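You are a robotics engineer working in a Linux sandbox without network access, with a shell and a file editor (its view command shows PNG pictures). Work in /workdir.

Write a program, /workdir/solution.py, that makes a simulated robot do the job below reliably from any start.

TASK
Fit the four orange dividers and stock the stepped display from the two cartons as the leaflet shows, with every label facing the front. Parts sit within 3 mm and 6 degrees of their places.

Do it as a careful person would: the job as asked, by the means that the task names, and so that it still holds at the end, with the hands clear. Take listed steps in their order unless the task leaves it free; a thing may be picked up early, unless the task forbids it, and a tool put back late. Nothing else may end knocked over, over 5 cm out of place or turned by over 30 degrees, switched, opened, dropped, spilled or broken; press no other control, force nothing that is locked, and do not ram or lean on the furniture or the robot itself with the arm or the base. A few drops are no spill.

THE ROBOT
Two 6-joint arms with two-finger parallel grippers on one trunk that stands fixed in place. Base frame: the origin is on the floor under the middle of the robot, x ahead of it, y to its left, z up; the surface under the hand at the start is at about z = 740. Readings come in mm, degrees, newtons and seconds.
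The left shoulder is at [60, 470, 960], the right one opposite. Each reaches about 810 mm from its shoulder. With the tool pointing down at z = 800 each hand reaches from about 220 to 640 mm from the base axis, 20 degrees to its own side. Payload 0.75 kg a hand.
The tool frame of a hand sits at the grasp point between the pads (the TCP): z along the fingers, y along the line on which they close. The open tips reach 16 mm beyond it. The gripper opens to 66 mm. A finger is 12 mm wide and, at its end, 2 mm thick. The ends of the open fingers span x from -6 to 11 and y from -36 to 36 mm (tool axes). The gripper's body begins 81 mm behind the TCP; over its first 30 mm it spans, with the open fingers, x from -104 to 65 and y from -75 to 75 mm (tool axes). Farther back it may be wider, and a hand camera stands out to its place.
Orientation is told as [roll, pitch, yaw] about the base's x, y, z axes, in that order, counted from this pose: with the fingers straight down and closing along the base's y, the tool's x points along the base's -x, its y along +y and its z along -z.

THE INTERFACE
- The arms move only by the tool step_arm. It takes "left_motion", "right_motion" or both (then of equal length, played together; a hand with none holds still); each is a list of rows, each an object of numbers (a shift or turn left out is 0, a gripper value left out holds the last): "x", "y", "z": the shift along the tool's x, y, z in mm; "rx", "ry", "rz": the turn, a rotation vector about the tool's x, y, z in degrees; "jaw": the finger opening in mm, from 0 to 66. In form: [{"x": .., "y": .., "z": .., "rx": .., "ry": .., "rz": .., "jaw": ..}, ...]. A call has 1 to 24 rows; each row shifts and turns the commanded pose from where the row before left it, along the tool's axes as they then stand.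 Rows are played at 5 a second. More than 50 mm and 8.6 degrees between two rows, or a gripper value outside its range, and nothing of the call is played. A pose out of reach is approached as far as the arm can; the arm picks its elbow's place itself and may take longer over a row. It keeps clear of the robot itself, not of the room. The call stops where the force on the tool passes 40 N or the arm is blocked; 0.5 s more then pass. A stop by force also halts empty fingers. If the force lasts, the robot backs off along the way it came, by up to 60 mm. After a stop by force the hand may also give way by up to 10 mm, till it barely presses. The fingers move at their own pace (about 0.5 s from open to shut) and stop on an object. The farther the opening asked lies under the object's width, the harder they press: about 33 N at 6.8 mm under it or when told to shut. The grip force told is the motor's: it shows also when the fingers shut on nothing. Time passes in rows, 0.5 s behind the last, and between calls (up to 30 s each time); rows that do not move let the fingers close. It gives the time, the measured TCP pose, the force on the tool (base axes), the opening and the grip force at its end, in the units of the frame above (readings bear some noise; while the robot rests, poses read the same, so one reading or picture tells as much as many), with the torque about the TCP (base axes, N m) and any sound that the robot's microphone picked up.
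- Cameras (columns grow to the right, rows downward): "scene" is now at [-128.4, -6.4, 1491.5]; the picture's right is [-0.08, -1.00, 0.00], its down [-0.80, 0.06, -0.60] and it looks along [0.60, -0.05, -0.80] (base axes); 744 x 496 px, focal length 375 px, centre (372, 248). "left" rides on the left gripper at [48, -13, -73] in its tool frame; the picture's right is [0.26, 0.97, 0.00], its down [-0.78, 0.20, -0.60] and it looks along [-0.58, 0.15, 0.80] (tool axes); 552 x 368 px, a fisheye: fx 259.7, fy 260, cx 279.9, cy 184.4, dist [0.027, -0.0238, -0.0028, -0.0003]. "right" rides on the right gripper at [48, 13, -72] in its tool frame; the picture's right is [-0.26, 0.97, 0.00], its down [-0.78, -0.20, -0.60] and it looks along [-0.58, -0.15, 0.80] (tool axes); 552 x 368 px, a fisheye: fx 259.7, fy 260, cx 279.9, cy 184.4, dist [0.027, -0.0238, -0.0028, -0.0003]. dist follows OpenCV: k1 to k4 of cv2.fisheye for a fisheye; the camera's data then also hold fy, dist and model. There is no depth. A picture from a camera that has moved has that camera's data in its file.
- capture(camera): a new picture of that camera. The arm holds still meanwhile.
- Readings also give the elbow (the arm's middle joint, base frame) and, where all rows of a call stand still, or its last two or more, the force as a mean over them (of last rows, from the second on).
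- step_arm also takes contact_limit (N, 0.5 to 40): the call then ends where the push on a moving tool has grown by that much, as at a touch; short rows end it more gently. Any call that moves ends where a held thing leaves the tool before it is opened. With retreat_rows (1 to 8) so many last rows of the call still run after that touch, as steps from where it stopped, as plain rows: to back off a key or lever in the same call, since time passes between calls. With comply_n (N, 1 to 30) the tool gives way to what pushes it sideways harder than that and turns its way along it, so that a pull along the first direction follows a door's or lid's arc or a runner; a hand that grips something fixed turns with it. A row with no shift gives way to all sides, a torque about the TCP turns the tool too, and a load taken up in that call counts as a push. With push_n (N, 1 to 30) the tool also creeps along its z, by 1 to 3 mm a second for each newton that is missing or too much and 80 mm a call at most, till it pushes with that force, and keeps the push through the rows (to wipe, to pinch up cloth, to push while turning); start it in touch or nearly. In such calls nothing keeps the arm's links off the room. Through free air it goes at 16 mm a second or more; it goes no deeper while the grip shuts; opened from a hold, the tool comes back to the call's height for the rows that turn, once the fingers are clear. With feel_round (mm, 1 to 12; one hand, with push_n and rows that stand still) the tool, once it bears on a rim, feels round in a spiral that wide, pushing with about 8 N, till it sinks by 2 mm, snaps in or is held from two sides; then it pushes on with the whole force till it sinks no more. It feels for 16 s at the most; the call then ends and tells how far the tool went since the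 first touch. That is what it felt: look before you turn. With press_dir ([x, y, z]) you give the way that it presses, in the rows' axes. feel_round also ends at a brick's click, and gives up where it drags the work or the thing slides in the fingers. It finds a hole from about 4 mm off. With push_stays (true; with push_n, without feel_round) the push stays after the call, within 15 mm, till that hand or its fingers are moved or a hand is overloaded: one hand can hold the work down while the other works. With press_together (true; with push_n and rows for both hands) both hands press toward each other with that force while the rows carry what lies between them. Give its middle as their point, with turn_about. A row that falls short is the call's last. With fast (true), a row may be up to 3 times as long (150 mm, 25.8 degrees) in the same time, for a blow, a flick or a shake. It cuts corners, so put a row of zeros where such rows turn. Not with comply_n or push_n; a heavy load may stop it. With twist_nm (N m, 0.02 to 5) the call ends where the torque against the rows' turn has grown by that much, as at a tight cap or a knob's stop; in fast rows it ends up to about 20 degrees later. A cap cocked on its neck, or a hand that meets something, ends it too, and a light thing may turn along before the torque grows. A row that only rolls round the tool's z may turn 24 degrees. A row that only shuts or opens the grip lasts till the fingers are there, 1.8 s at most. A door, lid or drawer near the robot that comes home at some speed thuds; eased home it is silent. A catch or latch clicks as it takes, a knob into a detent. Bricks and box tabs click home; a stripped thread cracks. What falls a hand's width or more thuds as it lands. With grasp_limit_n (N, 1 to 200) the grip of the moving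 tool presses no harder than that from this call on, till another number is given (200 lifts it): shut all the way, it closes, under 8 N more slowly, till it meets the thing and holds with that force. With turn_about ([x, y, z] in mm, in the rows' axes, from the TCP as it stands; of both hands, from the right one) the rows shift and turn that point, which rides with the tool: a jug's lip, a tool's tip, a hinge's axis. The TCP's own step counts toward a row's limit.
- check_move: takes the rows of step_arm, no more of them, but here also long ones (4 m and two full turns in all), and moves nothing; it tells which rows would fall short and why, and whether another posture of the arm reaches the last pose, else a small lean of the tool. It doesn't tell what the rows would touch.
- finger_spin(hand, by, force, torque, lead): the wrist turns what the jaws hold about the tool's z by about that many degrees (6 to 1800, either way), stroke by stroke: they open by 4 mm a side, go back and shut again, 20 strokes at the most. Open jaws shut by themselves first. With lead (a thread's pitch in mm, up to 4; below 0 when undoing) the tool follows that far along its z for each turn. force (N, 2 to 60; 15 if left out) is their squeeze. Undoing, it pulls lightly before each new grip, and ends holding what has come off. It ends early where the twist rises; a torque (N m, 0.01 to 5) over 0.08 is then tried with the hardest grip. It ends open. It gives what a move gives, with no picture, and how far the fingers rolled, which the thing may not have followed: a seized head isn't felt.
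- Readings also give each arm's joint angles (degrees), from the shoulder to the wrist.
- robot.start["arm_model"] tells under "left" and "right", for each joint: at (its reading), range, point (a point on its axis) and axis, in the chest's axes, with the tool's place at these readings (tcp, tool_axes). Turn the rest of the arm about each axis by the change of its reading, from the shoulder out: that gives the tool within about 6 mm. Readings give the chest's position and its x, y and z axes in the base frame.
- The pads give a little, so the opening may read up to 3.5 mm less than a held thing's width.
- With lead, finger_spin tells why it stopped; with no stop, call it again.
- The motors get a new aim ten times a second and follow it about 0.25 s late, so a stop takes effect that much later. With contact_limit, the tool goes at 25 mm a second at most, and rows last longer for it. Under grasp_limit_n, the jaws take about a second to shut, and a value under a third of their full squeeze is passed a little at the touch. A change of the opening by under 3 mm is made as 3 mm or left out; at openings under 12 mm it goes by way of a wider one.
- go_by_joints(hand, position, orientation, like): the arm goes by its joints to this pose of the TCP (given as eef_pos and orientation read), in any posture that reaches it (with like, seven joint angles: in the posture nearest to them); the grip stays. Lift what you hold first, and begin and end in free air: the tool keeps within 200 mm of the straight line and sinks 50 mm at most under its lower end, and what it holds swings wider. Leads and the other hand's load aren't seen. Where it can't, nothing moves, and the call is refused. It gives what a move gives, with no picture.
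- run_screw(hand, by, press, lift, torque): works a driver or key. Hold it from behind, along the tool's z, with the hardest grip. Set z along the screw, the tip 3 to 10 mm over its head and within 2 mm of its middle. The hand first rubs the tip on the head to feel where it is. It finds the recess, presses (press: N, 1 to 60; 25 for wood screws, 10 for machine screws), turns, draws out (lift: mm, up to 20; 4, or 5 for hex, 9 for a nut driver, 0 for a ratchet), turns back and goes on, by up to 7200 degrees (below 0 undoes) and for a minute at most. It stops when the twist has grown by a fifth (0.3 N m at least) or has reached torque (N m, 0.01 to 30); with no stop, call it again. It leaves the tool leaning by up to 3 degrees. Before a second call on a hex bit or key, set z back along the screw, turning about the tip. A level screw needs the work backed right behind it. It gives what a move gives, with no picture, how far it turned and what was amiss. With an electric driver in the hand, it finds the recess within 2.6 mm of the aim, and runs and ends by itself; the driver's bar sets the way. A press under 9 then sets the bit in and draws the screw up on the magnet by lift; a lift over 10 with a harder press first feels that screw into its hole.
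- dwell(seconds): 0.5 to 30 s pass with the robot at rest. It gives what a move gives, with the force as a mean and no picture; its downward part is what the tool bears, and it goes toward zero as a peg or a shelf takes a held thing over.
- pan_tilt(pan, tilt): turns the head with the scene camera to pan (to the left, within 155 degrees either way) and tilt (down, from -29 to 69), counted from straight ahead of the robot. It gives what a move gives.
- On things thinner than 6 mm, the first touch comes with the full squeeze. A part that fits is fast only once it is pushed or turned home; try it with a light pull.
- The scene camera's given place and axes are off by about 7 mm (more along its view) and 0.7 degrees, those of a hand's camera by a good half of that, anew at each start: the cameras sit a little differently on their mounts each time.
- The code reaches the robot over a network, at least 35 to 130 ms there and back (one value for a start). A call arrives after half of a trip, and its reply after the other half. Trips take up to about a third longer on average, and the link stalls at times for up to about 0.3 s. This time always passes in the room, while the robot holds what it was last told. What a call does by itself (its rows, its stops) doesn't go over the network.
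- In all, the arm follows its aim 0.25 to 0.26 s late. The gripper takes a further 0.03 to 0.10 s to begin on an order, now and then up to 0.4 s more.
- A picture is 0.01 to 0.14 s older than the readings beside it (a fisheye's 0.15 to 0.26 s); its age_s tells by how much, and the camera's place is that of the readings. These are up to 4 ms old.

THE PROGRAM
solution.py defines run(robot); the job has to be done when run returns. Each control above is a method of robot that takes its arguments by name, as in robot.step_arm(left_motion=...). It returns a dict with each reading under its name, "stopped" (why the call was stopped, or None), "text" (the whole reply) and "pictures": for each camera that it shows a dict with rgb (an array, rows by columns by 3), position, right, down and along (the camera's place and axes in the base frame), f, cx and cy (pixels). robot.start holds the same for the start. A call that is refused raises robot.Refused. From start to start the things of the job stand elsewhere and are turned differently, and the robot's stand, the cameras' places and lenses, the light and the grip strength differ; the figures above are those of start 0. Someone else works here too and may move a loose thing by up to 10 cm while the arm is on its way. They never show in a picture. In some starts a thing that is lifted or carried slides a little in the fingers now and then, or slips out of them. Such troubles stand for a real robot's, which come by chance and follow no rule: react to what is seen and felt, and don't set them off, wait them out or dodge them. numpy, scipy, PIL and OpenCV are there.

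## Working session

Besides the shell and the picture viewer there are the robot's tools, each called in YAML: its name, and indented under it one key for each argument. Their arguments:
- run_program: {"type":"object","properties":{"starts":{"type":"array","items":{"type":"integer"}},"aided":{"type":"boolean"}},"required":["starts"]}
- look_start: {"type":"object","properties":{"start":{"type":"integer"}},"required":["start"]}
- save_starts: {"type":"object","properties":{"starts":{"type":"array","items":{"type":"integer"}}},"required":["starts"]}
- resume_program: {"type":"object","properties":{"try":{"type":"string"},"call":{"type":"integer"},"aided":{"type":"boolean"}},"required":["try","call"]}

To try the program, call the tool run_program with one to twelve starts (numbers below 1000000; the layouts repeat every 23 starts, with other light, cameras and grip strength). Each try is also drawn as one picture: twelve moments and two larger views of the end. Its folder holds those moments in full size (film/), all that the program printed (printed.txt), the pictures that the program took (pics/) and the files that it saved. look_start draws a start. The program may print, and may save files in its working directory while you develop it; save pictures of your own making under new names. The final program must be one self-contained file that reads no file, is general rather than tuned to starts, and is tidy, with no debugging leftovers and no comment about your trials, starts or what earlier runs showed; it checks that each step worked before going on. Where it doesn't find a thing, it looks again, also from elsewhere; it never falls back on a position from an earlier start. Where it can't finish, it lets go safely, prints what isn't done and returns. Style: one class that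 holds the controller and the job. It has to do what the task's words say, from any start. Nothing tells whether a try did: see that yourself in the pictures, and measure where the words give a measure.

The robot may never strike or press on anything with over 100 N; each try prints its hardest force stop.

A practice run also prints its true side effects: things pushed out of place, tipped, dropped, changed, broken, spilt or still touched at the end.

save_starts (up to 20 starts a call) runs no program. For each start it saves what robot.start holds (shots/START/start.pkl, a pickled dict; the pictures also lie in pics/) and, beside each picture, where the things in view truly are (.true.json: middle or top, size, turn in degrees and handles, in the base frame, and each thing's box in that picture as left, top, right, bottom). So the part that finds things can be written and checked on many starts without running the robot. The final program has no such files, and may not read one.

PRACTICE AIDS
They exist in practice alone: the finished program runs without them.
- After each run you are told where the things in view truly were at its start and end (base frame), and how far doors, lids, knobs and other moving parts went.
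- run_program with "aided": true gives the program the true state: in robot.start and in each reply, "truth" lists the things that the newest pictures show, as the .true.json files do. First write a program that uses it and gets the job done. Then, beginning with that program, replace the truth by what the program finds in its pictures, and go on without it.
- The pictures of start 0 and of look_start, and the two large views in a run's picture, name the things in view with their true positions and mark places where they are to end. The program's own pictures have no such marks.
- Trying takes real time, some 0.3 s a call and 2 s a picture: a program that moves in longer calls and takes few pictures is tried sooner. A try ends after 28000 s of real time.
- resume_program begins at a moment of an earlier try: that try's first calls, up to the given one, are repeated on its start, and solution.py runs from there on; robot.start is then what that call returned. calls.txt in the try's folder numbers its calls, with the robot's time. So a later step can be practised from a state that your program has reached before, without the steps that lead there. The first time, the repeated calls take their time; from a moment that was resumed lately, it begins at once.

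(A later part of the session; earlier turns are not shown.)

```bash
cd /workdir/w; cat p8_job.py
```

```text
    # -------------------------------------------------------------- looking at a thing

    def on_display(self, thing):
        spot = carry(inverse(self.display.pose), thing.pose[:3, 3])
        return np.all((DISPLAY.low < spot)[:2] & (spot < DISPLAY.high)[:2])

    def look(self, hand, thing, span, any_heading=False):
        """Finds a standing thing in a new picture; tells whether it is where it was thought to be."""
        view = self.snap(hand)
        shelved = self.on_display(thing)
        if shelved:
            fit([view], [self.display], [], self.obstacles(), (3, 2, 2))
        found = locate(view, thing, self.obstacles(), span, 0.4 if shelved and thing.shape is not DIVIDER else 1.5, any_heading)
        if found.match < 0.3 and found.label < 0.65:
            return False
        if any_heading:
            thing.known = found.label > 0.6 or not thing.shape.labels
        thing.pose = found.pose
        if thing.shape.period == 180 or thing.shape is CAN and any_heading:
            toward = thing.pose[:3, 3] - shoulder(hand)
            if (thing.pose[:3, 0] @ toward if thing.shape is CAN else thing.pose[0, 0]) < 0:
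                thing.pose = turned(thing.pose, 180)
        return True

    def viewpoints(self, thing):
        """Hands and poses from which to see a thing, each with its cost and the spots on the thing that it sees."""
        form, scenery = thing.shape, self.obstacles()
        sides = ring(np.arange(0, 360, 15), 1, 1)
        spots = np.array([(*side * form.high[:2], form.high[2] * share) for side in sides for share in (0.2, 0.35, 0.5)])
        normals = np.repeat(np.c_[sides, np.zeros(len(sides))], 3, 0)
        if form in (BOX, DIVIDER):
            spots[:, 2], normals[:] = form.high[2], Z
        spots, normals = carry(thing.pose, spots), normals @ thing.pose[:3, :3].T
        middle, out = carry(thing.pose, form.middle), []
        for hand, mount in MOUNTS.items():
            for azimuth, pitch, distance in spread(range(-100, 101, 20), (-10, 0, 12), (150, 185, 220)):
                tool = tool_pose((0, 0, 0), azimuth, pitch)
                eye = middle - distance * (tool @ mount)[:3, 2]
                tool = shifted(tool, eye - (tool @ mount)[:3, 3])
                cost = self.strain(hand, tool) / 4 + distance / 300 + 0.2 * self.arms[hand].parked
                if np.isfinite(cost):
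                    facing = (normals * unit(eye - spots)).sum(1) > 0.35
                    clear = cast(eye, unit(spots - eye), scenery)[0] > norm(spots - eye) - 8
                    out.append(Record(hand=hand, tool=tool, cost=cost, sees=facing & clear))
        return out, 1 - 0.6 * normals[:, 0]

    def inspect(self, thing, span=15):
        """Looks at a thing from above and from several sides, till its place and its front are known."""
        options, interest = self.viewpoints(thing)
        seen = False
        for _ in range(4):
            options.sort(key=lambda option: option.cost - 1.5 * (option.sees @ interest / 20) ** 0.5)
            while options and self.clearance(options[0].hand, joints_for(options[0].hand, options[0].tool),
                                             OPEN, self.obstacles()) < 16:
                options.pop(0)
            if not options:
                break
            best = options.pop(0)
            self.visit(best.hand, best.tool, OPEN)
            seen = self.look(best.hand, thing, min(span, 8) if seen else span, any_heading=not thing.known) or seen
            if seen and thing.known:
                break
            interest = interest * np.where(best.sees, 0.15, 1)
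        if not seen:
            raise Trouble(f'the {thing.shape.name} is not where it was')

    def watch_load(self, hand, standing=False):
        """Sees how the held thing sits in the fingers.

        Its swing about the grip is hard to see, so that is measured against a picture in which it still stands.
        """
        thing, view = self.arms[hand].held, self.snap(hand)
        thing.pose = view.tool @ thing.in_hand
        scenery = self.obstacles(thing)
        if self.on_display(thing):
            fit([view], [self.display], [], scenery + [thing], (3, 2, 2))
        if standing:
            seen, axis = locate_held(view, thing, scenery), view.tool[:3, 1]
            swing = axis * (difference(seen.pose, thing.pose)[3:] @ axis)
            thing.skew = inverse(seen.pose) @ nudged(seen.pose, np.r_[0, 0, 0, swing], carry(seen.pose, thing.grasp.spot))
            thing.expected = seen.match
        else:
            thing.pose = thing.pose @ inverse(thing.skew)
            seen = locate_held(view, thing, scenery, thing.expected)
        thing.pose = seen.pose @ thing.skew
        thing.in_hand = inverse(view.tool) @ thing.pose

    # -------------------------------------------------------------- planning

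    def stations(self, thing):
        """Poses on the free table at which a thing can be set down and taken anew."""
        spots = [(x, y, TABLE) for x in (280, 340, 400) for y in range(-300, 301, 75)]
        others = [self.display] + self.obstacles(thing)[2:]
        spots = [spot for spot in spots if gaps(spot + Z[None] * 10, others, 200)[0] > 45 + norm(thing.shape.high[:2])]
        return [] if thing.shape is DIVIDER else [pose(spot, Z * turn) for spot in spots for turn in range(-180, 180, 20)]

    def room(self, hand, thing, tool, grasp, jaw):
        """The least gap between the hand and other things as it comes to a thing or leaves it."""
        poses = np.array([tool, backed(tool, grasp, STAND_OFF / 2), backed(tool, grasp), shifted(tool, Z * LIFT / 2)])
        return min(self.clearance(hand, joints, jaw, self.obstacles(thing)) for joints in joints_for(hand, poses))

    def opening(self, hand, thing, tool, grasp):
        """The opening that keeps the fingers farthest from both the thing and its neighbours."""
        jaws = np.minimum(grasp.width + np.array([10, 14, 18, 24]), OPEN)
        return max(jaws, key=lambda jaw: min((jaw - grasp.width) / 2, self.room(hand, thing, tool, grasp, jaw) + jaw / 100))

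    def plan(self, thing, goal, direct=True):
        """The first leg of the cheapest way to take a thing to its goal, directly or by a station on the table."""
        form = thing.shape
        frames = np.array([thing.pose, goal] + self.stations(thing))
        options = [(hand, grasp) for hand in SIDES for grasp in form.grasps]
        costs = np.full((len(frames), len(options)), np.inf)
        for rows in (slice(2), slice(2, None)):
            for hand, columns in zip(SIDES, np.split(np.arange(len(options)), 2)):
                useful = np.isfinite(costs[:2, columns]).any(0) | (rows.stop == 2)
                strains = self.strain(hand, frames[rows, None, None] @ form.tools[useful]) @ (1, 0.25, 0.25)
                costs[rows, columns[useful]] = strains + np.array([grasp.cost / 2 for grasp in form.grasps])[useful]
        useful = np.flatnonzero(np.isfinite(costs[:2]).any(0))
        options, costs, checked = [options[k] for k in useful], costs[:, useful], set()
        while options:
            first, second = costs[0] + costs[1:], costs[1] + costs[1:]
            totals = first.min(1) + np.r_[0 if direct else np.inf, second[1:].min(1) + 1.5]
            best = totals.argmin()
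            if not np.isfinite(totals[best]):
                break
            there, onward = first[best].argmin(), second[best].argmin()
            fresh = {(0, there), (best + 1, there)} | ({(best + 1, onward), (1, onward)} if best else set())
            if fresh <= checked:
                hand, grasp = options[there]
                return Record(thing=thing, hand=hand, grasp=grasp, target=frames[best + 1], last=not best, cost=totals[best])
            for row, column in fresh - checked:
                hand, grasp = options[column]
                gap = self.room(hand, thing, frames[row] @ grasp.tool, grasp, grasp.width + 11)
                costs[row, column] += np.inf if gap < 2.5 else max(0, 11 - gap) ** 2 / 35
            checked |= fresh
        return None

    # -------------------------------------------------------------- taking and setting down

    def pick(self, hand, thing, grasp):
        arm, form = self.arms[hand], thing.shape
        tool = thing.pose @ grasp.tool
        self.visit(hand, backed(tool, grasp), self.opening(hand, thing, tool, grasp))
        if not self.look(hand, thing, 5):
            raise Trouble(f'the {form.name} is not where it was')
        tool = thing.pose @ grasp.tool
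        self.glide(hand, backed(tool, grasp, 0.6 * STAND_OFF), stride=7)
        for again in range(4):
            self.glide(hand, backed(tool, grasp, 8), tool, stride=5 if again else 8)
            miss = difference(self.tool(hand), tool)[:3] @ tool[:3, :3]
            self.trace('reach', miss.round(1))  # DEV
            if np.all(np.abs(miss) < (2.5, 1.5, 2.5)):
                break
        self.send(hand, [], 0, rest=7, grasp_limit_n=form.squeeze)
        if abs(arm.jaw - grasp.width + 1.5) > (6 if grasp.width > 10 else 2.2):
            raise Trouble(f'the fingers closed to {arm.jaw} mm on the {form.name}')
        here = self.tool(hand)
        arm.held, thing.in_hand = thing, inverse(here) @ thing.pose
        thing.in_hand[1, 3] -= carry(thing.in_hand, grasp.spot)[1]
        thing.grasp = grasp
        self.watch_load(hand, standing=True)
        self.glide(hand, shifted(here, Z * LIFT / 2), pulled_in(hand, shifted(here, Z * LIFT)), rest=0)

    def holding(self, hand, grasp, target):
        """The tool pose that sets the held thing upright on the target, or leaning where the hand has no room for that."""
        thing, planned = self.arms[hand].held, target @ grasp.tool
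        exact, jaw = target @ inverse(thing.in_hand), self.arms[hand].jaw + 10
        wanted = min(self.room(hand, thing, planned, grasp, jaw) - 2, 6)
        for share in (0, 0.25, 0.5, 0.75, 1):
            tool = nudged(exact, np.r_[0, 0, 0, share * difference(exact, planned)[3:] * [1, 1, 0]], target[:3, 3])
            tool[2, 3] += target[2, 3] + thing.shape.low[2] - carry(tool @ thing.in_hand, thing.shape.corners)[:, 2].min()
            if np.isfinite(self.strain(hand, tool)) and self.room(hand, thing, tool, grasp, jaw) > wanted:
                break
        return tool

    def miss(self, hand, target):
        """How far the foot of the held thing is from the target."""
        return (target - self.tool(hand) @ self.arms[hand].held.in_hand)[:3, 3]

    def hover(self, hand, grasp, target, height, tolerance):
        """Lowers the held thing to just over the target, again and again till it comes to rest there."""
        tool = self.holding(hand, grasp, target)
        aim = shifted(tool @ self.arms[hand].held.in_hand, Z * height)
        for hop in range(16):
            self.glide(hand, *(shifted(tool, Z * (height + rise)) for rise in (7, 0)), stride=4.6)
            miss = self.miss(hand, aim)
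            self.trace('hop', miss.round(1), difference(self.tool(hand), tool)[3:].round(1))  # DEV
            if norm(miss[:2]) < tolerance + 0.07 * hop and abs(miss[2]) < 1.3 + 0.07 * hop:
                return tool
        raise Trouble(f'the {hand} arm does not come to rest over the place')

    def put(self, hand, grasp, target, tolerance):
        """Sets the held thing down, or into its slot, once it is seen to hang right over the target."""
        thing, planned = self.arms[hand].held, target @ grasp.tool
        slot = SLOT_DEPTH if thing.shape is DIVIDER else 0
        self.visit(hand, pulled_in(hand, shifted(planned, Z * LIFT)))
        self.glide(hand, shifted(planned, Z * (slot + 14)), rest=3)
        self.watch_load(hand)
        if slot:
            self.seat(hand, self.holding(hand, grasp, target))
        for _ in range(0 if slot else 4):
            self.hover(hand, grasp, target, 2, tolerance)
            if tolerance > 3:
                break
            self.send(hand, [], rest=1)
            self.watch_load(hand)
            self.trace('miss', self.miss(hand, target).round(1))  # DEV
            if norm(self.miss(hand, target)[:2]) < 2 * tolerance and self.miss(hand, target)[2] > -4.5:
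                break
        self.release(hand, grasp, target)

    def seat(self, hand, tool):
        """Lowers a divider, and lifts it again till it sinks into its slot."""
        target, offset = tool @ self.arms[hand].held.in_hand, np.zeros(3)
        self.glide(hand, shifted(tool, Z * (SLOT_DEPTH + 6)), stride=4)
        for hop in range(14):
            rises = SLOT_DEPTH + np.array([7, 2, -7][hop == 0:])
            self.glide(hand, *(shifted(tool, offset + Z * rise) for rise in rises), stride=4.6, free=False)
            miss = self.miss(hand, target)
            self.trace('hop', miss.round(1), difference(self.tool(hand), tool)[3:].round(1))  # DEV
            if -miss[2] < SLOT_DEPTH - 3:
                self.glide(hand, shifted(tool, offset / 2 - Z * 4), stride=4, free=False)
                self.trace('seat', self.miss(hand, target).round(1))  # DEV
                return
            offset[:2] += 0.5 * miss[:2]
        raise Trouble('the divider does not go into its slot')

    def release(self, hand, grasp, target):
        arm = self.arms[hand]
        thing, here = arm.held, self.tool(hand)
        left_at = here @ thing.in_hand
        thing.pose = pose((*left_at[:2, 3], target[2, 3]), Z * heading(left_at))
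        self.send(hand, [], self.opening(hand, thing, here, grasp), rest=3)
        arm.held = None
        self.glide(hand, backed(here, grasp), rest=3)

    # -------------------------------------------------------------- the job

    def is_home(self, thing, place, slack):
        off = difference(self.display.pose @ place.pose, thing.pose)
        return norm(off[:2]) < 3 * slack and abs(off[2]) < 3 and abs(wrapped(off[5], thing.shape.period)) < 6 * slack

    def choose(self, place):
        """Gives the place one of the free things of its kind, so that the others can reach their places too."""
        places = [other for other in self.places if other.shape is place.shape and other.thing is None]
        taken = [other.thing for other in self.places]
        free = [thing for thing in self.things if thing.shape is place.shape and thing not in taken]
        if not free:
            raise Trouble(f'no {place.shape.name} is in sight')
        costs = np.zeros((len(places), len(free)))
        for row, column in np.ndindex(costs.shape if len(free) > 1 else (0, 0)):
            leg = self.plan(free[column], self.display.pose @ places[row].pose)
            costs[row, column] = (leg.cost if leg else 30) * (1.5 if places[row] is place else 1) - 100 * (places[row] is place)
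        pairs = dict(zip(*linear_sum_assignment(costs)))
        place.thing = free[pairs[places.index(place)]]

    def make_room(self, thing):
        """Plans to set aside a neighbour that may keep the hand from a thing."""
        taken = [place.thing for place in self.places]
        near = [other for other in self.things if hasattr(other.shape, 'grasps') and other not in taken
                and norm(other.pose[:2, 3] - thing.pose[:2, 3]) < 150]
        for other in sorted(near, key=lambda other: other.pose[0, 3] / 2 + norm(other.pose[:2, 3] - thing.pose[:2, 3])
                            - other.shape.high[2]):
            place = next(place for place in self.places if place.shape is other.shape and place.thing is None)
            if leg := self.plan(other, self.display.pose @ place.pose, direct=False):
                return leg
        raise Trouble(f'the {thing.shape.name} cannot be brought to its place')

    def fill(self, place):
        if place.thing is None:
            self.choose(place)
        thing, correction = place.thing, np.zeros(6)
        for attempt in range(6):
            if not thing.known:
                self.inspect(thing)
            goal = self.display.pose @ place.pose
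            leg = self.plan(thing, nudged(goal, correction)) or self.make_room(thing)
            self.trace('leg', leg)  # DEV
            self.pick(leg.hand, leg.thing, leg.grasp)
            self.put(leg.hand, leg.grasp, leg.target, 0.7 if leg.last else 8)
            if leg.last:
                self.look(leg.hand, thing, 5)  # DEV
                self.inspect(thing, 7)
                if self.is_home(thing, place, 0.6):
                    return
                correction += np.clip(difference(thing.pose, goal), -3, 3) * [0.6, 0.6, 0, 0, 0, 0.6]
        raise Trouble(f'the {place.shape.name} does not stay in its place')

    def list_places(self):
        """The places in the leaflet's order, and within each of its steps the farthest first."""
        def distance(place):
            return min(norm((self.display.pose @ place.pose)[:2, 3] - shoulder(hand)[:2]) for hand in SIDES)

        steps = [[Record(shape=form, pose=pose(spot), thing=None) for form, *spot in step] for step in STEPS]
        self.places = [place for step in steps for place in sorted(step, key=distance, reverse=True)]
```

```bash
cd /workdir/w; for f in sub.py rec.py e6.py e8.py res.py dev.py see.py rel.py dry.py sv.py km.py; do echo "#### $f"; cat $f; done; ls ../runs
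```

```text
#### sub.py
def sub(f,a,b):
    s=open(f).read(); assert s.count(a)==1,(f,a,s.count(a)); open(f,'w').write(s.replace(a,b))
def cut(f,a,b,new):
    s=open(f).read(); i=s.index(a); j=s.index(b,i) if b else len(s); open(f,'w').write(s[:i]+new+s[j:])
#### rec.py


import pickle, time, io, glob, os, traceback
np.set_printoptions(suppress=True, precision=2, linewidth=200)
SHAPES = {k: v for k, v in list(globals().items()) if isinstance(v, Record) and hasattr(v, 'planes')}
class Pk(pickle.Pickler):
    def persistent_id(s, o):
        if isinstance(o, Record):
            for k, v in SHAPES.items():
                if v is o: return k
            if hasattr(o, 'planes'): return 'F1' if o is FINGERS[1] else 'F-1' if o is FINGERS[-1] else None
    def reducer_override(s, o):
        if type(o) is Record: return types_ns, (), vars(o)
        return NotImplemented
from argparse import Namespace as types_ns
class Up(pickle.Unpickler):
    def persistent_load(s, k): return FINGERS[int(k[1:])] if k in ('F1', 'F-1') else SHAPES[k]
    def find_class(s, m, n): return Record if n == 'Namespace' else super().find_class(m, n)
def dumps(o): f = io.BytesIO(); Pk(f).dump(o); return f.getvalue()
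def loads_(b): return Up(io.BytesIO(b)).load()
class Rec:
    """records all calls"""
    def __init__(s, robot): s.r = robot; s.start = robot.start; s.Refused = robot.Refused; s.log = [('start', {}, robot.start)]; s.truth = robot.start.get('truth'); s.base = 0
    def __getattr__(s, name):
        def call(**k):
            rep = getattr(s.r, name)(**k); s.log.append((name, k, rep))
            if rep.get('truth'): s.truth = rep['truth']
            return rep
        return call
    @property
    def n(s): return len(s.log) - 1 + s.base
NAMES = {'shelf divider': DIVIDER, 'divider rest': REST, 'shallow carton': CARTON, 'baby talc bottle': TALC, 'body spray can': CAN, 'blue gel bottle': GEL,
         'mint toothpaste box': BOX, 'cotton swab tub': TUB, 'school glue bottle': GLUE}
def from_truth(tr):
    return [Record(shape=NAMES[t['name']], pose=pose((*t['centre'][:2], t['foot_top_z'][0]), (0, 0, t['yaw'] + 90)), known=False, tilt=t['tilt'], centre=t['centre']) for t in tr if t['name'] in NAMES]
def vs_truth(r, form, frame):
    c = [t for t in from_truth(r.truth or []) if t.shape is form]
    if not c: return ''
    mid = carry(frame, Z * form.high[2] / 2); t = min(c, key=lambda t: norm(t.centre - mid))
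    return 'true-est %s yaw %.1f tilt %d z0 %d' % ((t.centre - mid).round(1), wrapped(heading(t.pose) - heading(frame), form.period), t.tilt, t.pose[2, 3])
_locate, _held = locate, locate_held
LAST = Record()
def locate(*a): LAST.found = _locate(*a); return LAST.found
def locate_held(*a): LAST.found = _held(*a); return LAST.found
class Dev(Stocker):
    looks, states = [], {}
    def state(s): return dumps({k: v for k, v in vars(s).items() if k != 'robot'})
    def mark(s): Dev.states[s.robot.n] = s.state()
    def trace(s, tag, *a):
        if tag == 'leg':
            l = a[0]; g = l.grasp.tool; T = l.target @ g
            a = (l.thing.shape.name, l.hand, 'pitch %.0f az %.0f' % (np.degrees(np.arccos(-g[2, 2])), heading(T @ pose(turn=Y * 180))), g[:3, 3], 'to', l.target[:3, 3].round(), l.last, round(l.cost, 1), 't', round(time.time() - T0))
            print('#%d' % s.robot.n, end=' ')
        else: print('     ', end='')
        print(tag, *a)
    def keep(s, kind, hand, thing, args, before):
        Dev.looks.append(dict(kind=kind, hand=hand, index=s.things.index(thing), args=args, state=before, n=s.robot.n, after=thing.pose))
    def look(s, hand, thing, span, any_heading=False):
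        b = s.state(); ok = super().look(hand, thing, span, any_heading); f = LAST.found; s.keep('look', hand, thing, (span, any_heading), b)
        home = [p for p in s.places if p.thing is thing]; off = difference(s.display.pose @ home[0].pose, thing.pose) if home else [99]
        print('   #%d look %s %s m %.2f l %.2f' % (s.robot.n, thing.shape.name, ok, f.match, f.label), vs_truth(s.robot, thing.shape, f.pose), 'OFF %s' % off[[0, 1, 2, 5]].round(1) if norm(off[:3]) < 20 else '')
        return ok
    def watch_load(s, hand, standing=False):
        thing = s.arms[hand].held; b = s.state(); old = thing.in_hand; out = super().watch_load(hand, standing); s.keep('held', hand, thing, (standing,), b)
        if standing: print('      skew', difference(np.eye(4), thing.skew)[3:].round(1), end='')
        print('   #%d held jaw %.1f m %.2f moved %s lean %.1f' % (s.robot.n, s.arms[hand].jaw, LAST.found.match, difference(old @ pose(thing.grasp.spot), thing.in_hand @ pose(thing.grasp.spot)).round(1), lean(thing.pose)), vs_truth(s.robot, thing.shape, thing.pose))
        return out
    def fill(s, place): s.mark(); return super().fill(place)
    def pick(s, *a): s.mark(); return super().pick(*a)
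    def put(s, *a): s.mark(); return super().put(*a)
T0 = time.time()
def session(robot, body, resume=None):
    r = Rec(robot)
    if resume:
        s = Dev.__new__(Dev); L = pickle.load(open(glob.glob('/workdir/runs/%s*/log.pkl' % resume[0])[0], 'rb')); vars(s).update(loads_(L['states'][resume[1]])); s.robot = r; r.base = resume[1]
    else: s = Dev(r)
    try: body(r, s)
    except Exception: traceback.print_exc(file=sys.stdout)
    finally:
        s.mark(); print('calls', r.n, 'time', round(time.time() - T0))
        for _, _, rep in r.log:
            for p in (rep.get('pictures') or {}).values(): p['rgb'] = cv2.imencode('.png', np.asarray(p['rgb']))[1]
        pickle.dump(dict(log=r.log, base=r.base, looks=Dev.looks, states=Dev.states), open('log.pkl', 'wb'))
import sys
#### e6.py
def body(r, s):
    if not hasattr(s, 'places'):
        for h in SIDES: s.park(h)
        print('display', s.find_display(), s.display.pose[:3, 3]); s.things = from_truth(r.truth); print(len(s.things))
        if not any(t.shape is REST for t in s.things):
            d = [t for t in s.things if t.shape is DIVIDER]; s.things.append(Record(shape=REST, pose=pose((*np.mean([t.pose[:2, 3] for t in d], 0), 740), d[0].pose[:3, :3])))
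        s.things = [t for t in s.things if t.shape is not CARTON]
        for f, rel in ((GEL, pose((0, -45, 4), (0, 0, 70))), (GLUE, None)):
            if f is GEL: s.things.append(Record(shape=CARTON, pose=[t for t in s.things if t.shape is f][0].pose @ inverse(rel)))
        s.things.append(Record(shape=CARTON, pose=max([t for t in s.things if t.shape is TALC], key=lambda t: heading(t.pose)).pose @ inverse(pose((80, 45, 4), (0, 0, 35)))))
        for t in s.things:
            if t.shape is DIVIDER and t.pose[0, 0] < 0: t.pose = turned(t.pose, 180)
        for h in SIDES: s.calibrate(h)
        print('errors', s.errors); s.list_places()
    for p in s.places:
        if not getattr(p, 'done', False):
            try: s.fill(p)
            except Trouble as e:
                print('TROUBLE', e)
                if any(a.held for a in s.arms.values()) or 'set down' not in str(e): raise
            p.done = True
    for h in SIDES: s.park(h)
def run(robot): session(robot, body, RESUME)
RESUME = None
#### e8.py
import sys
def body(r, s):
    for h in SIDES: s.park(h)
    print('display', s.find_display(), s.display.pose[:3, 3]); s.things = [t for t in from_truth(r.truth) if t.shape is not CARTON]; print(len(s.things))
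    for h in SIDES: s.calibrate(h)
    print('errors', s.errors, s.display.pose[:3, 3]); s.mark(); r.capture(camera='scene')
    for h, side in SIDES.items():
        for x, y, z, az, p in ((400, 420, 1020, 0, -8), (350, 170, 1010, -35, -8), (460, 270, 1010, 40, 0), (520, 480, 1010, -40, 0)):
            s.visit(h, pulled_in(h, tool_pose((x, y * side, z), az * side, p)), OPEN); s.mark(); s.snap(h)
def run(robot): session(robot, body)
#### res.py
RESUME=('013',257)
#### dev.py
import sys, pickle, glob, json, os, time
exec(compile(''.join(open(_f).read() for _f in sorted(glob.glob(os.path.dirname(os.path.abspath(__file__))+'/p[1-8]_*.py'))),'/workdir/solution.py','exec'))
np.set_printoptions(suppress=True, precision=2, linewidth=170)
def loadpic(f):
    f=f[:-4] if f.endswith('.png') else f
    d=json.load(open(f+'.json')); d['rgb']=cv2.imread(f+'.png')[:,:,::-1].copy(); return d
def save(n,im): cv2.imwrite(n,np.ascontiguousarray(im[...,::-1]))
def show(view,things,others=None,sc=2,g=.7,flip=True,roi=None):
    im=np.clip(view.image/np.percentile(view.image[...,1],97)*.9,0,1)**g*255
    im=cv2.resize(im.astype(np.uint8),None,fx=sc,fy=sc,interpolation=cv2.INTER_CUBIC)
    for t in things:
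        m=outline(view,t,[o for o in (things if others is None else others) if o is not t]); px=project(view,carry(t.pose,t.shape.edge[m.index]))
        if not len(px): continue
        off,ok=find_edges(view,px,m,2)
        for u,k in zip(px,ok): cv2.circle(im,tuple((((u+.5)*sc-.5)*16).round().astype(int).tolist()),12,(0,255,0) if k else (255,0,0),-1,cv2.LINE_AA,4)
    if roi is not None: im=im[int(roi[1]*sc):int(roi[3]*sc),int(roi[0]*sc):int(roi[2]*sc)]
    return np.ascontiguousarray(im[::-1,::-1]) if flip and view.dist is not None else im
def grid(ims,cols):
    H=max(i.shape[0] for i in ims); W=max(i.shape[1] for i in ims)
    ims=[cv2.copyMakeBorder(i,0,H-i.shape[0],0,W-i.shape[1],0) for i in ims]
    while len(ims)%cols: ims.append(np.zeros_like(ims[0]))
    return np.vstack([np.hstack(ims[i:i+cols]) for i in range(0,len(ims),cols)])
def edge_ids(form):
    """for each edge sample: the two corner indices (global) and the share between them"""
    out=np.zeros((len(form.edge),3)); base=0
    for k,(c,_) in enumerate(form.parts):
        for i in np.flatnonzero(form.owner==k):
            d=c-form.edge[i]; u=unit(form.along[i]); t=d@u; on=norm(d-t[:,None]*u)<1e-4
            a=np.flatnonzero(on&(t<0)); b=np.flatnonzero(on&(t>0)); a=a[t[a].argmax()]; b=b[t[b].argmin()]
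            out[i]=base+a,base+b,-t[a]/(t[b]-t[a])
        base+=len(c)
    return out[:,0].astype(int),out[:,1].astype(int),out[:,2]
def param_rates(make,p,form):
    """d(edge sample)/d(param): (n,3,k)"""
    a,b,t=edge_ids(form); C=form.corners; out=[]
    for k in range(len(p)):
        q=np.array(p,float); q[k]+=.01; D=(np.vstack([x[0] for x in make(q)])-C)/.01; out.append(D[a]*(1-t[:,None])+D[b]*t[:,None])
    return np.stack(out,-1)
def ori2R(o): return Rotation.from_euler('xyz', o, degrees=True).as_matrix() @ np.diag([-1.,1,-1])
def read_pose(rep,h): return pose(rep[h+'_eef_pos'],ori2R(rep[h+'_orientation']))
def truth_pose(t): return pose((*t['centre'][:2],t['foot_top_z'][0]),(0,0,t['yaw']+90))
def T_(shape,p,**k): return Record(shape=shape,pose=p,guess=p,**k)
class Fake:
    def __init__(s,start): s.start=start
def restore(run):
    L=pickle.load(open(glob.glob(f'../runs/{run}*/log.pkl')[0],'rb')); s=Stocker(Fake(L['log'][0][2]))
    for f in glob.glob(f'../runs/{run}*/recal.pkl'): L.update(pickle.load(open(f,'rb')))
    s.errors,s.sightings,s.display_guess=L['errors'],L['sightings'],L['guess']; s.display.pose=L['display']
    def snap(n):
        s.note([r for k,_,r in L['log'][:n] if k!='capture'][-1]); s.robot.capture=lambda camera:L['log'][n][2]
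        c=L['log'][n][1]['camera']
        return make_view(L['log'][n][2]['pictures'][c]) if c=='scene' else s.snap(c)
    L['caps']=[n for n,(k,a,_) in enumerate(L['log']) if k=='capture']
    return s,L,snap

def wire(im,view,T,parts,sc,col=(255,0,0)):
    for c in parts:
        f=shape([(c,BLACK)],1.5); px=project(view,carry(T,f.edge))
        for u in px: cv2.circle(im,tuple((((u+.5)*sc-.5)*16).round().astype(int).tolist()),8,col,-1,cv2.LINE_AA,4)
    return im

def names(): return {'shelf divider': DIVIDER, 'divider rest': REST, 'shallow carton': CARTON, 'baby talc bottle': TALC, 'body spray can': CAN, 'blue gel bottle': GEL,
         'mint toothpaste box': BOX, 'cotton swab tub': TUB, 'school glue bottle': GLUE}
def things_of(tr): return [T_(names()[t['name']],truth_pose(t),name=t['name']) for t in tr if t['name'] in names()]
def upright(view,centre,size,px=420,g=.8):
    """pinhole crop looking at centre, z up"""
    eye=view.pose[:3,3]; f=unit(centre-eye); r=unit(np.cross(f,Z)); d=np.cross(f,r); a=np.linspace(-size/2,size/2,px)
    P=centre+a[None,:,None]*r+a[:,None,None]*d; im=lookup(view.image,project(view,P),cv2.INTER_CUBIC)
    return (np.clip(im/np.percentile(view.image[...,1],97)*.9,0,1)**g*255).astype(np.uint8)
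def with_cartons(th):
    th=[t for t in th if t.name!='shallow carton']
    for n,rel in(('blue gel bottle',pose((0,-45,4),(0,0,70))),('baby talc bottle',pose((80,45,4),(0,0,35)))):
        t=[t for t in th if t.name==n][0]; th.append(T_(CARTON,t.pose@inverse(rel),name='shallow carton'))
    return th
_src=open(os.path.dirname(os.path.abspath(__file__))+'/rec.py').read()
exec(_src[:_src.index('class Rec:')])
def runlog(run):
    L=pickle.load(open(glob.glob(f'/workdir/runs/{run}*/log.pkl')[0],'rb'))
    return L
def picture(L,n):
    k,a,rep=L['log'][n-L.get('base',0)]; p=dict(rep['pictures'][a['camera']])
    if p['rgb'].ndim<3: p['rgb']=cv2.imdecode(p['rgb'],1)
    return a['camera'],p
def revive(L,state,n=None):
    s=Stocker.__new__(Stocker); vars(s).update(loads_(state)); s.robot=Record(capture=lambda camera:{'pictures':{camera:picture(L,n)[1]}}); s.trace=lambda *a:None
    return s
def aims_of(L):
    """per step_arm call: hand, commanded joints per row, read joints after"""
    log=L['log']; out=[]
    if L.get('base'): st=loads_(L['states'][min(L['states'])]); aim={h:st['arms'][h].aim for h in SIDES}
    else: aim={h:read_pose(log[0][2],h) for h in SIDES}
    for n,(k,a,rep) in enumerate(log):
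        if k!='step_arm': continue
        for h in SIDES:
            if h+'_motion' in a:
                P=[]
                for r in a[h+'_motion']: aim[h]=aim[h]@pose([r.get(c,0) for c in 'xyz'],[r.get(c,0) for c in('rx','ry','rz')]); P.append(aim[h])
                out.append(Record(n=n+L.get('base',0),hand=h,cmd=joints_for(h,np.array(P)),q=np.array(rep[h+'_joint angles'])[[0,1,3,4,5,6]],read=joints_for(h,read_pose(rep,h)),jaw=rep[h+'_grip_width'],stopped=rep['stopped'],force=np.array(rep[h+'_wrist_force']),time=rep['time'],text=rep['text']))
    return out
#### see.py
from dev import *
def replay(L,k):
    """redo a look; returns stocker, thing, view, found"""
    global locate, locate_held
    import dev
    s=revive(L,k['state'],k['n']); t=s.things[k['index']]; got=Record()
    a,b=dev.locate,dev.locate_held
    def w(f):
        def g(view,*x): got.view=view; got.found=f(view,*x); return got.found
        return g
    dev.locate,dev.locate_held=w(a),w(b); got.before=t.pose
    try: got.ok=s.look(k['hand'],t,*k['args']) if k['kind']=='look' else s.watch_load(k['hand'],*k['args'])
    finally: dev.locate,dev.locate_held=a,b
    return s,t,got
def draw(s,t,got,sc=2,size=150,text=''):
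    v=got.view; c=project(v,carry(got.found.pose,t.shape.middle)); x=int(np.clip(c[0]-size,0,552-2*size)); y=int(np.clip(c[1]-size,0,368-2*size)) if size<184 else 0
    im=show(v,[got.found],s.obstacles(t)+v.blockers,sc,roi=(x,y,x+2*size,y+2*size)); cv2.putText(im,text,(4,16),0,.55,(255,255,0),2); return im
if __name__=='__main__':
    L=runlog(sys.argv[1]); ims=[]; want=eval(sys.argv[2]); size=int(sys.argv[3]) if len(sys.argv)>3 else 120
    for k in L['looks']:
        if k['n'] in want:
            s,t,got=replay(L,k); f=got.found; ims.append(draw(s,t,got,240/size,size,'%d %s m%.2f l%.2f'%(k['n'],k['kind'],f.match,getattr(f,'label',0))))
            print(k['n'],difference(got.before,f.pose),np.sqrt(np.diag(f.doubt)))
    save('a.png',grid(ims,min(3,len(ims))))
#### rel.py
from dev import *
L=runlog(sys.argv[1]); b=L.get('base',0); name=sys.argv[2]; lo,hi=int(sys.argv[3]),int(sys.argv[4]); A={a.n:a for a in aims_of(L)}; prev=None
for n in range(lo,hi+1):
    k,a,rep=L['log'][n-b]; tr=[(t['centre'],t['tilt'],t['yaw']) for t in rep.get('truth') or [] if name in t['name']]
    if n in A:
        a=A[n]; T=chain(a.hand,a.read)[-1]
        print(n,a.hand[0],len(a.cmd),'t%.1f'%a.time,'c-r',(a.cmd[-1]-a.read).round(1),'tcp',T[:3,3].round(1),'dr',difference(prev,T)[3:].round(1) if prev is not None else '','jaw',a.jaw,tr,a.stopped or ''); prev=T
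    else: print(n,k,tr)
#### dry.py
from dev import *
LAY=pickle.load(open('lay.pkl','rb'))
PACK={'left':[(TALC,80,45,35),(TALC,80,-50,-50),(BOX,-10,0,0),(BOX,-85,0,0)],'right':[(CAN,85,45,60),(CAN,85,-45,-45),(GEL,0,-45,70),(TUB,0,45,-65),(TUB,-85,-45,40),(GLUE,-85,45,-55)]}
def world(n):
    st=pickle.load(open(f'../shots/{n}/start.pkl','rb')); s=Stocker(Fake(st)); s.display.pose=pose((*LAY[n][0][:2,3],740)); tr={}
    for f in glob.glob(f'../shots/{n}/pics/*.true.json'):
        for t in json.load(open(f))['things']: tr[t['name'],tuple(t['centre'])]=t
    s.things=things_of(tr.values())
    for t in s.things:
        t.known=True
        if t.shape is DIVIDER and t.pose[0,0]<0: t.pose=turned(t.pose,180)
    try: s.things=with_cartons(s.things)
    except IndexError: pass
    return s
if __name__=='__main__':
  for n in eval(sys.argv[1]):
    s=world(n); s.list_places(); out=[]; t0=time.time()
    for p in s.places:
        s.choose(p); t=p.thing
        for k in range(5):
            try: leg=s.plan(t,s.display.pose@p.pose) or s.make_room(t)
            except Trouble as e: out.append(p.shape.name[:3].upper()+'-FAIL'); break
            g=leg.grasp.tool; T=leg.target@g
            out.append('%s:%s%d/%d%s(%.1f)'%(leg.thing.shape.name[:3],leg.hand[0],np.degrees(np.arccos(-g[2,2])).round(),g[2,3] if t.shape is not DIVIDER else g[0,3],'' if leg.last else '>',leg.cost)); leg.thing.pose=leg.target
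            if leg.last: break
    print(n,s.display.pose[:2,3].round(),len(s.things),' '.join(out),'%.0fs'%(time.time()-t0),flush=True)
#### sv.py
from dev import *
STARTS=[1,2,3,4,7,9,12,16,19,22]
def dataset(n):
    L=runlog('015_start%d/'%n if 0 else '015_start%d'%n) if 0 else pickle.load(open('/workdir/runs/015_start%d/log.pkl'%n,'rb')); keys=sorted(L['states']); views=[]; tr={}
    for k,a,rep in L['log']:
        for t in rep.get('truth') or []: tr[t['name'],tuple(np.round(np.array(t['centre'])/1))]=t
    for k in keys[:-1]:
        s=revive(L,L['states'][k],k+1); cam,p=picture(L,k+1)
        if cam=='scene':
            v=make_view(p); v.firm=firmness(12,12,12,1,1,1)
            v.guess=v.pose=s.display.pose@inverse(s.display_guess)@v.pose
            fit([v],[s.display],[],[s.display],(5,5,3,3,2,2))
        else: v=s.snap(cam)
        views.append(v)
    th=[]
    for t in things_of(tr.values()):
        if not any(o.shape is t.shape and norm(o.pose[:2,3]-t.pose[:2,3])<5 for o in th): th.append(t)
    if sum(t.shape is CARTON for t in th)<2: th=with_cartons(th)
    return s,views,th
if __name__=='__main__':
    s,views,th=dataset(int(sys.argv[1])); sc=s.obstacles()[:2]+th
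    save('a.png',grid([cv2.resize(show(v,th+[s.display],sc+v.blockers,2),(744,496),interpolation=cv2.INTER_AREA) for v in views[:6]],2))
#### km.py
from dev import *
C={**pickle.load(open('cala.pkl','rb')),**pickle.load(open('calb.pkl','rb'))}
# param groups per arm
G=dict(off=[1,1,1,2.5,2.5,2.5],flex=[.1,.2,.4],cam=[4,4,4,.4,.4,.4],base=[2,2,2],btilt=[.5,.5],link=[2,2,2],lat=[1.5]*6,tilt=[.4]*8,flex2=[.5,.5,.5],gain=[.01]*6,back=[.2]*6,tback=[.2]*6,f=[.005])
def toolm(h,read,p,way):
    q=joints_for(h,read); tq=loads(chain(h,q)); g=lambda k,n:p.get(k,np.zeros(n))
    fl=g('flex',3); f2=g('flex2',3)
    q=q+g('off',6)+tq*[0,fl[0],fl[1],fl[2]+f2[0],fl[2]+f2[1],f2[2]]+g('gain',6)*(q-[0,35,70,0,60,0])+g('back',6)*way+g('tback',6)*np.tanh(tq/.05)*[0,0,0,1,1,1]
    bt=g('btilt',2); T=pose(shoulder(h)+g('base',3),(bt[0],bt[1],0)); lk=g('link',3); la=g('lat',6); ti=g('tilt',8)
    dl=[(0,0,0),(la[0],0,0),(0,la[1],lk[0]),(la[2],0,lk[1]),(la[3],0,0),(la[4],la[5],lk[2]),(0,0,0)]
    dt=[(0,0,0),(ti[0],0,0),(ti[1],0,ti[2]),(ti[3],0,0),(ti[4],0,0),(ti[5],0,0),(ti[6],ti[7],0)]
    for l,d,t,ax,a in zip(LINKS,dl,dt,AXES,[*q,0]): T=T@pose(np.add(l,d),t)@pose(turn=ax*a)
    return T
def way_of(c,h,read):
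    q=joints_for(h,read)
    for hh,cmd,r in c['aims']:
        if hh==h and np.abs(r-q).max()<1e-6 and len(cmd)>6: return np.tanh((cmd[-1]-cmd[-7])/.5)
    return np.zeros(6)
def solve(n,groups,scale=1,useobs=False,pic=None):
    c=C[n]; sd=[15,15,2,1.5]; sl={}
    for h in SIDES:
        for g in groups: sl[h,g]=slice(len(sd),len(sd)+len(G[g])); sd+=G[g]
    sd=np.array(sd); S=c['s']; 
    for x in S+c['obs']:
        if 'way' not in x and x['read'] is not None: x['way']=way_of(c,x['hand'],x['read'])
    R=[np.linalg.cholesky((x['weight']+x['weight'].T)/2+1e-9*np.eye(6)).T for x in S]
    def parts(e,hands=SIDES):
        p={h:{g:e[sl[h,g]] for g in groups} for h in SIDES}; D=nudged(c['guess'],np.r_[e[:3],0,0,e[3]]); r=[];o=[]
        M={h:nudged(c['mount'][h],p[h]['cam']) for h in SIDES}
        for x,w in zip(S,R):
            h=x['hand']
            if x['read'] is None: r.append(w@difference(M[h],x['camera']))
            else: r.append(w@difference(toolm(h,x['read'],p[h],x['way'])@M[h],D@pose(x['camera'][:3,3]*scale,x['camera'][:3,:3])))
        cache={}
        for x in c['obs']:
            h=x['hand']
            if x['view'] not in cache: cache[x['view']]=toolm(h,x['read'],p[h],x['way'])@M[h]
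            d=carry(cache[x['view']],x['cam'])-x['true']; ray=unit(x['true']-cache[x['view']][:3,3]); o.append(d-ray*(d@ray))
        return np.array(r),np.array(o),D
    def F(e):
        r,o,D=parts(e); return np.r_[r.ravel(),e/sd,(o.ravel()/1.0 if useobs else [])]
    e=np.zeros(len(sd)); e[:4]=c['errors'][:4]
    for h in SIDES: own=c['errors'][OWN[h]]; e[sl[h,'off']]=own[:6]; e[sl[h,'flex']]=own[6:9]; e[sl[h,'cam']]=own[9:]
    f=F(e); J=np.array([(F(e+np.eye(len(e))[k]*sd[k]*.01)-f)/(sd[k]*.01) for k in range(len(e))]).T
    for _ in range(3): e=e-np.linalg.lstsq(J,F(e),rcond=None)[0]
    r,o,D=parts(e); fing=np.array([x['read'] is None for x in S])
    return dict(chi=(r[~fing]**2).sum(),fing=(r[fing]**2).sum(),prior=((e/sd)**2).sum(),obs=np.sqrt((o**2).sum(1).mean()),D=D[:3,3],e=e,sl=sl,o=o)
def test(groups,scale=1,useobs=False,starts=(1,2,3,7,9,12)):
    R=[solve(n,['off','flex','cam']+groups,scale,useobs) for n in starts]
    print(groups,scale,useobs,*['%s %.1f'%(k,np.mean([r[k] for r in R])) for k in('chi','fing','prior','obs')],'Dx',np.array([r['D'][0] for r in R]).round(1),flush=True); return R
if __name__=='__main__':
    for a in eval(sys.argv[1]): test(*a)
002_start1
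004_start0
005_start20
006_start10
007_start0
008_start14
008_start5
009_start14
009_start5
010_start0
011_start0
012_start0
013_start0
014_start0
015_start1
015_start12
015_start16
015_start19
015_start2
015_start22
015_start3
015_start4
015_start7
015_start9
```

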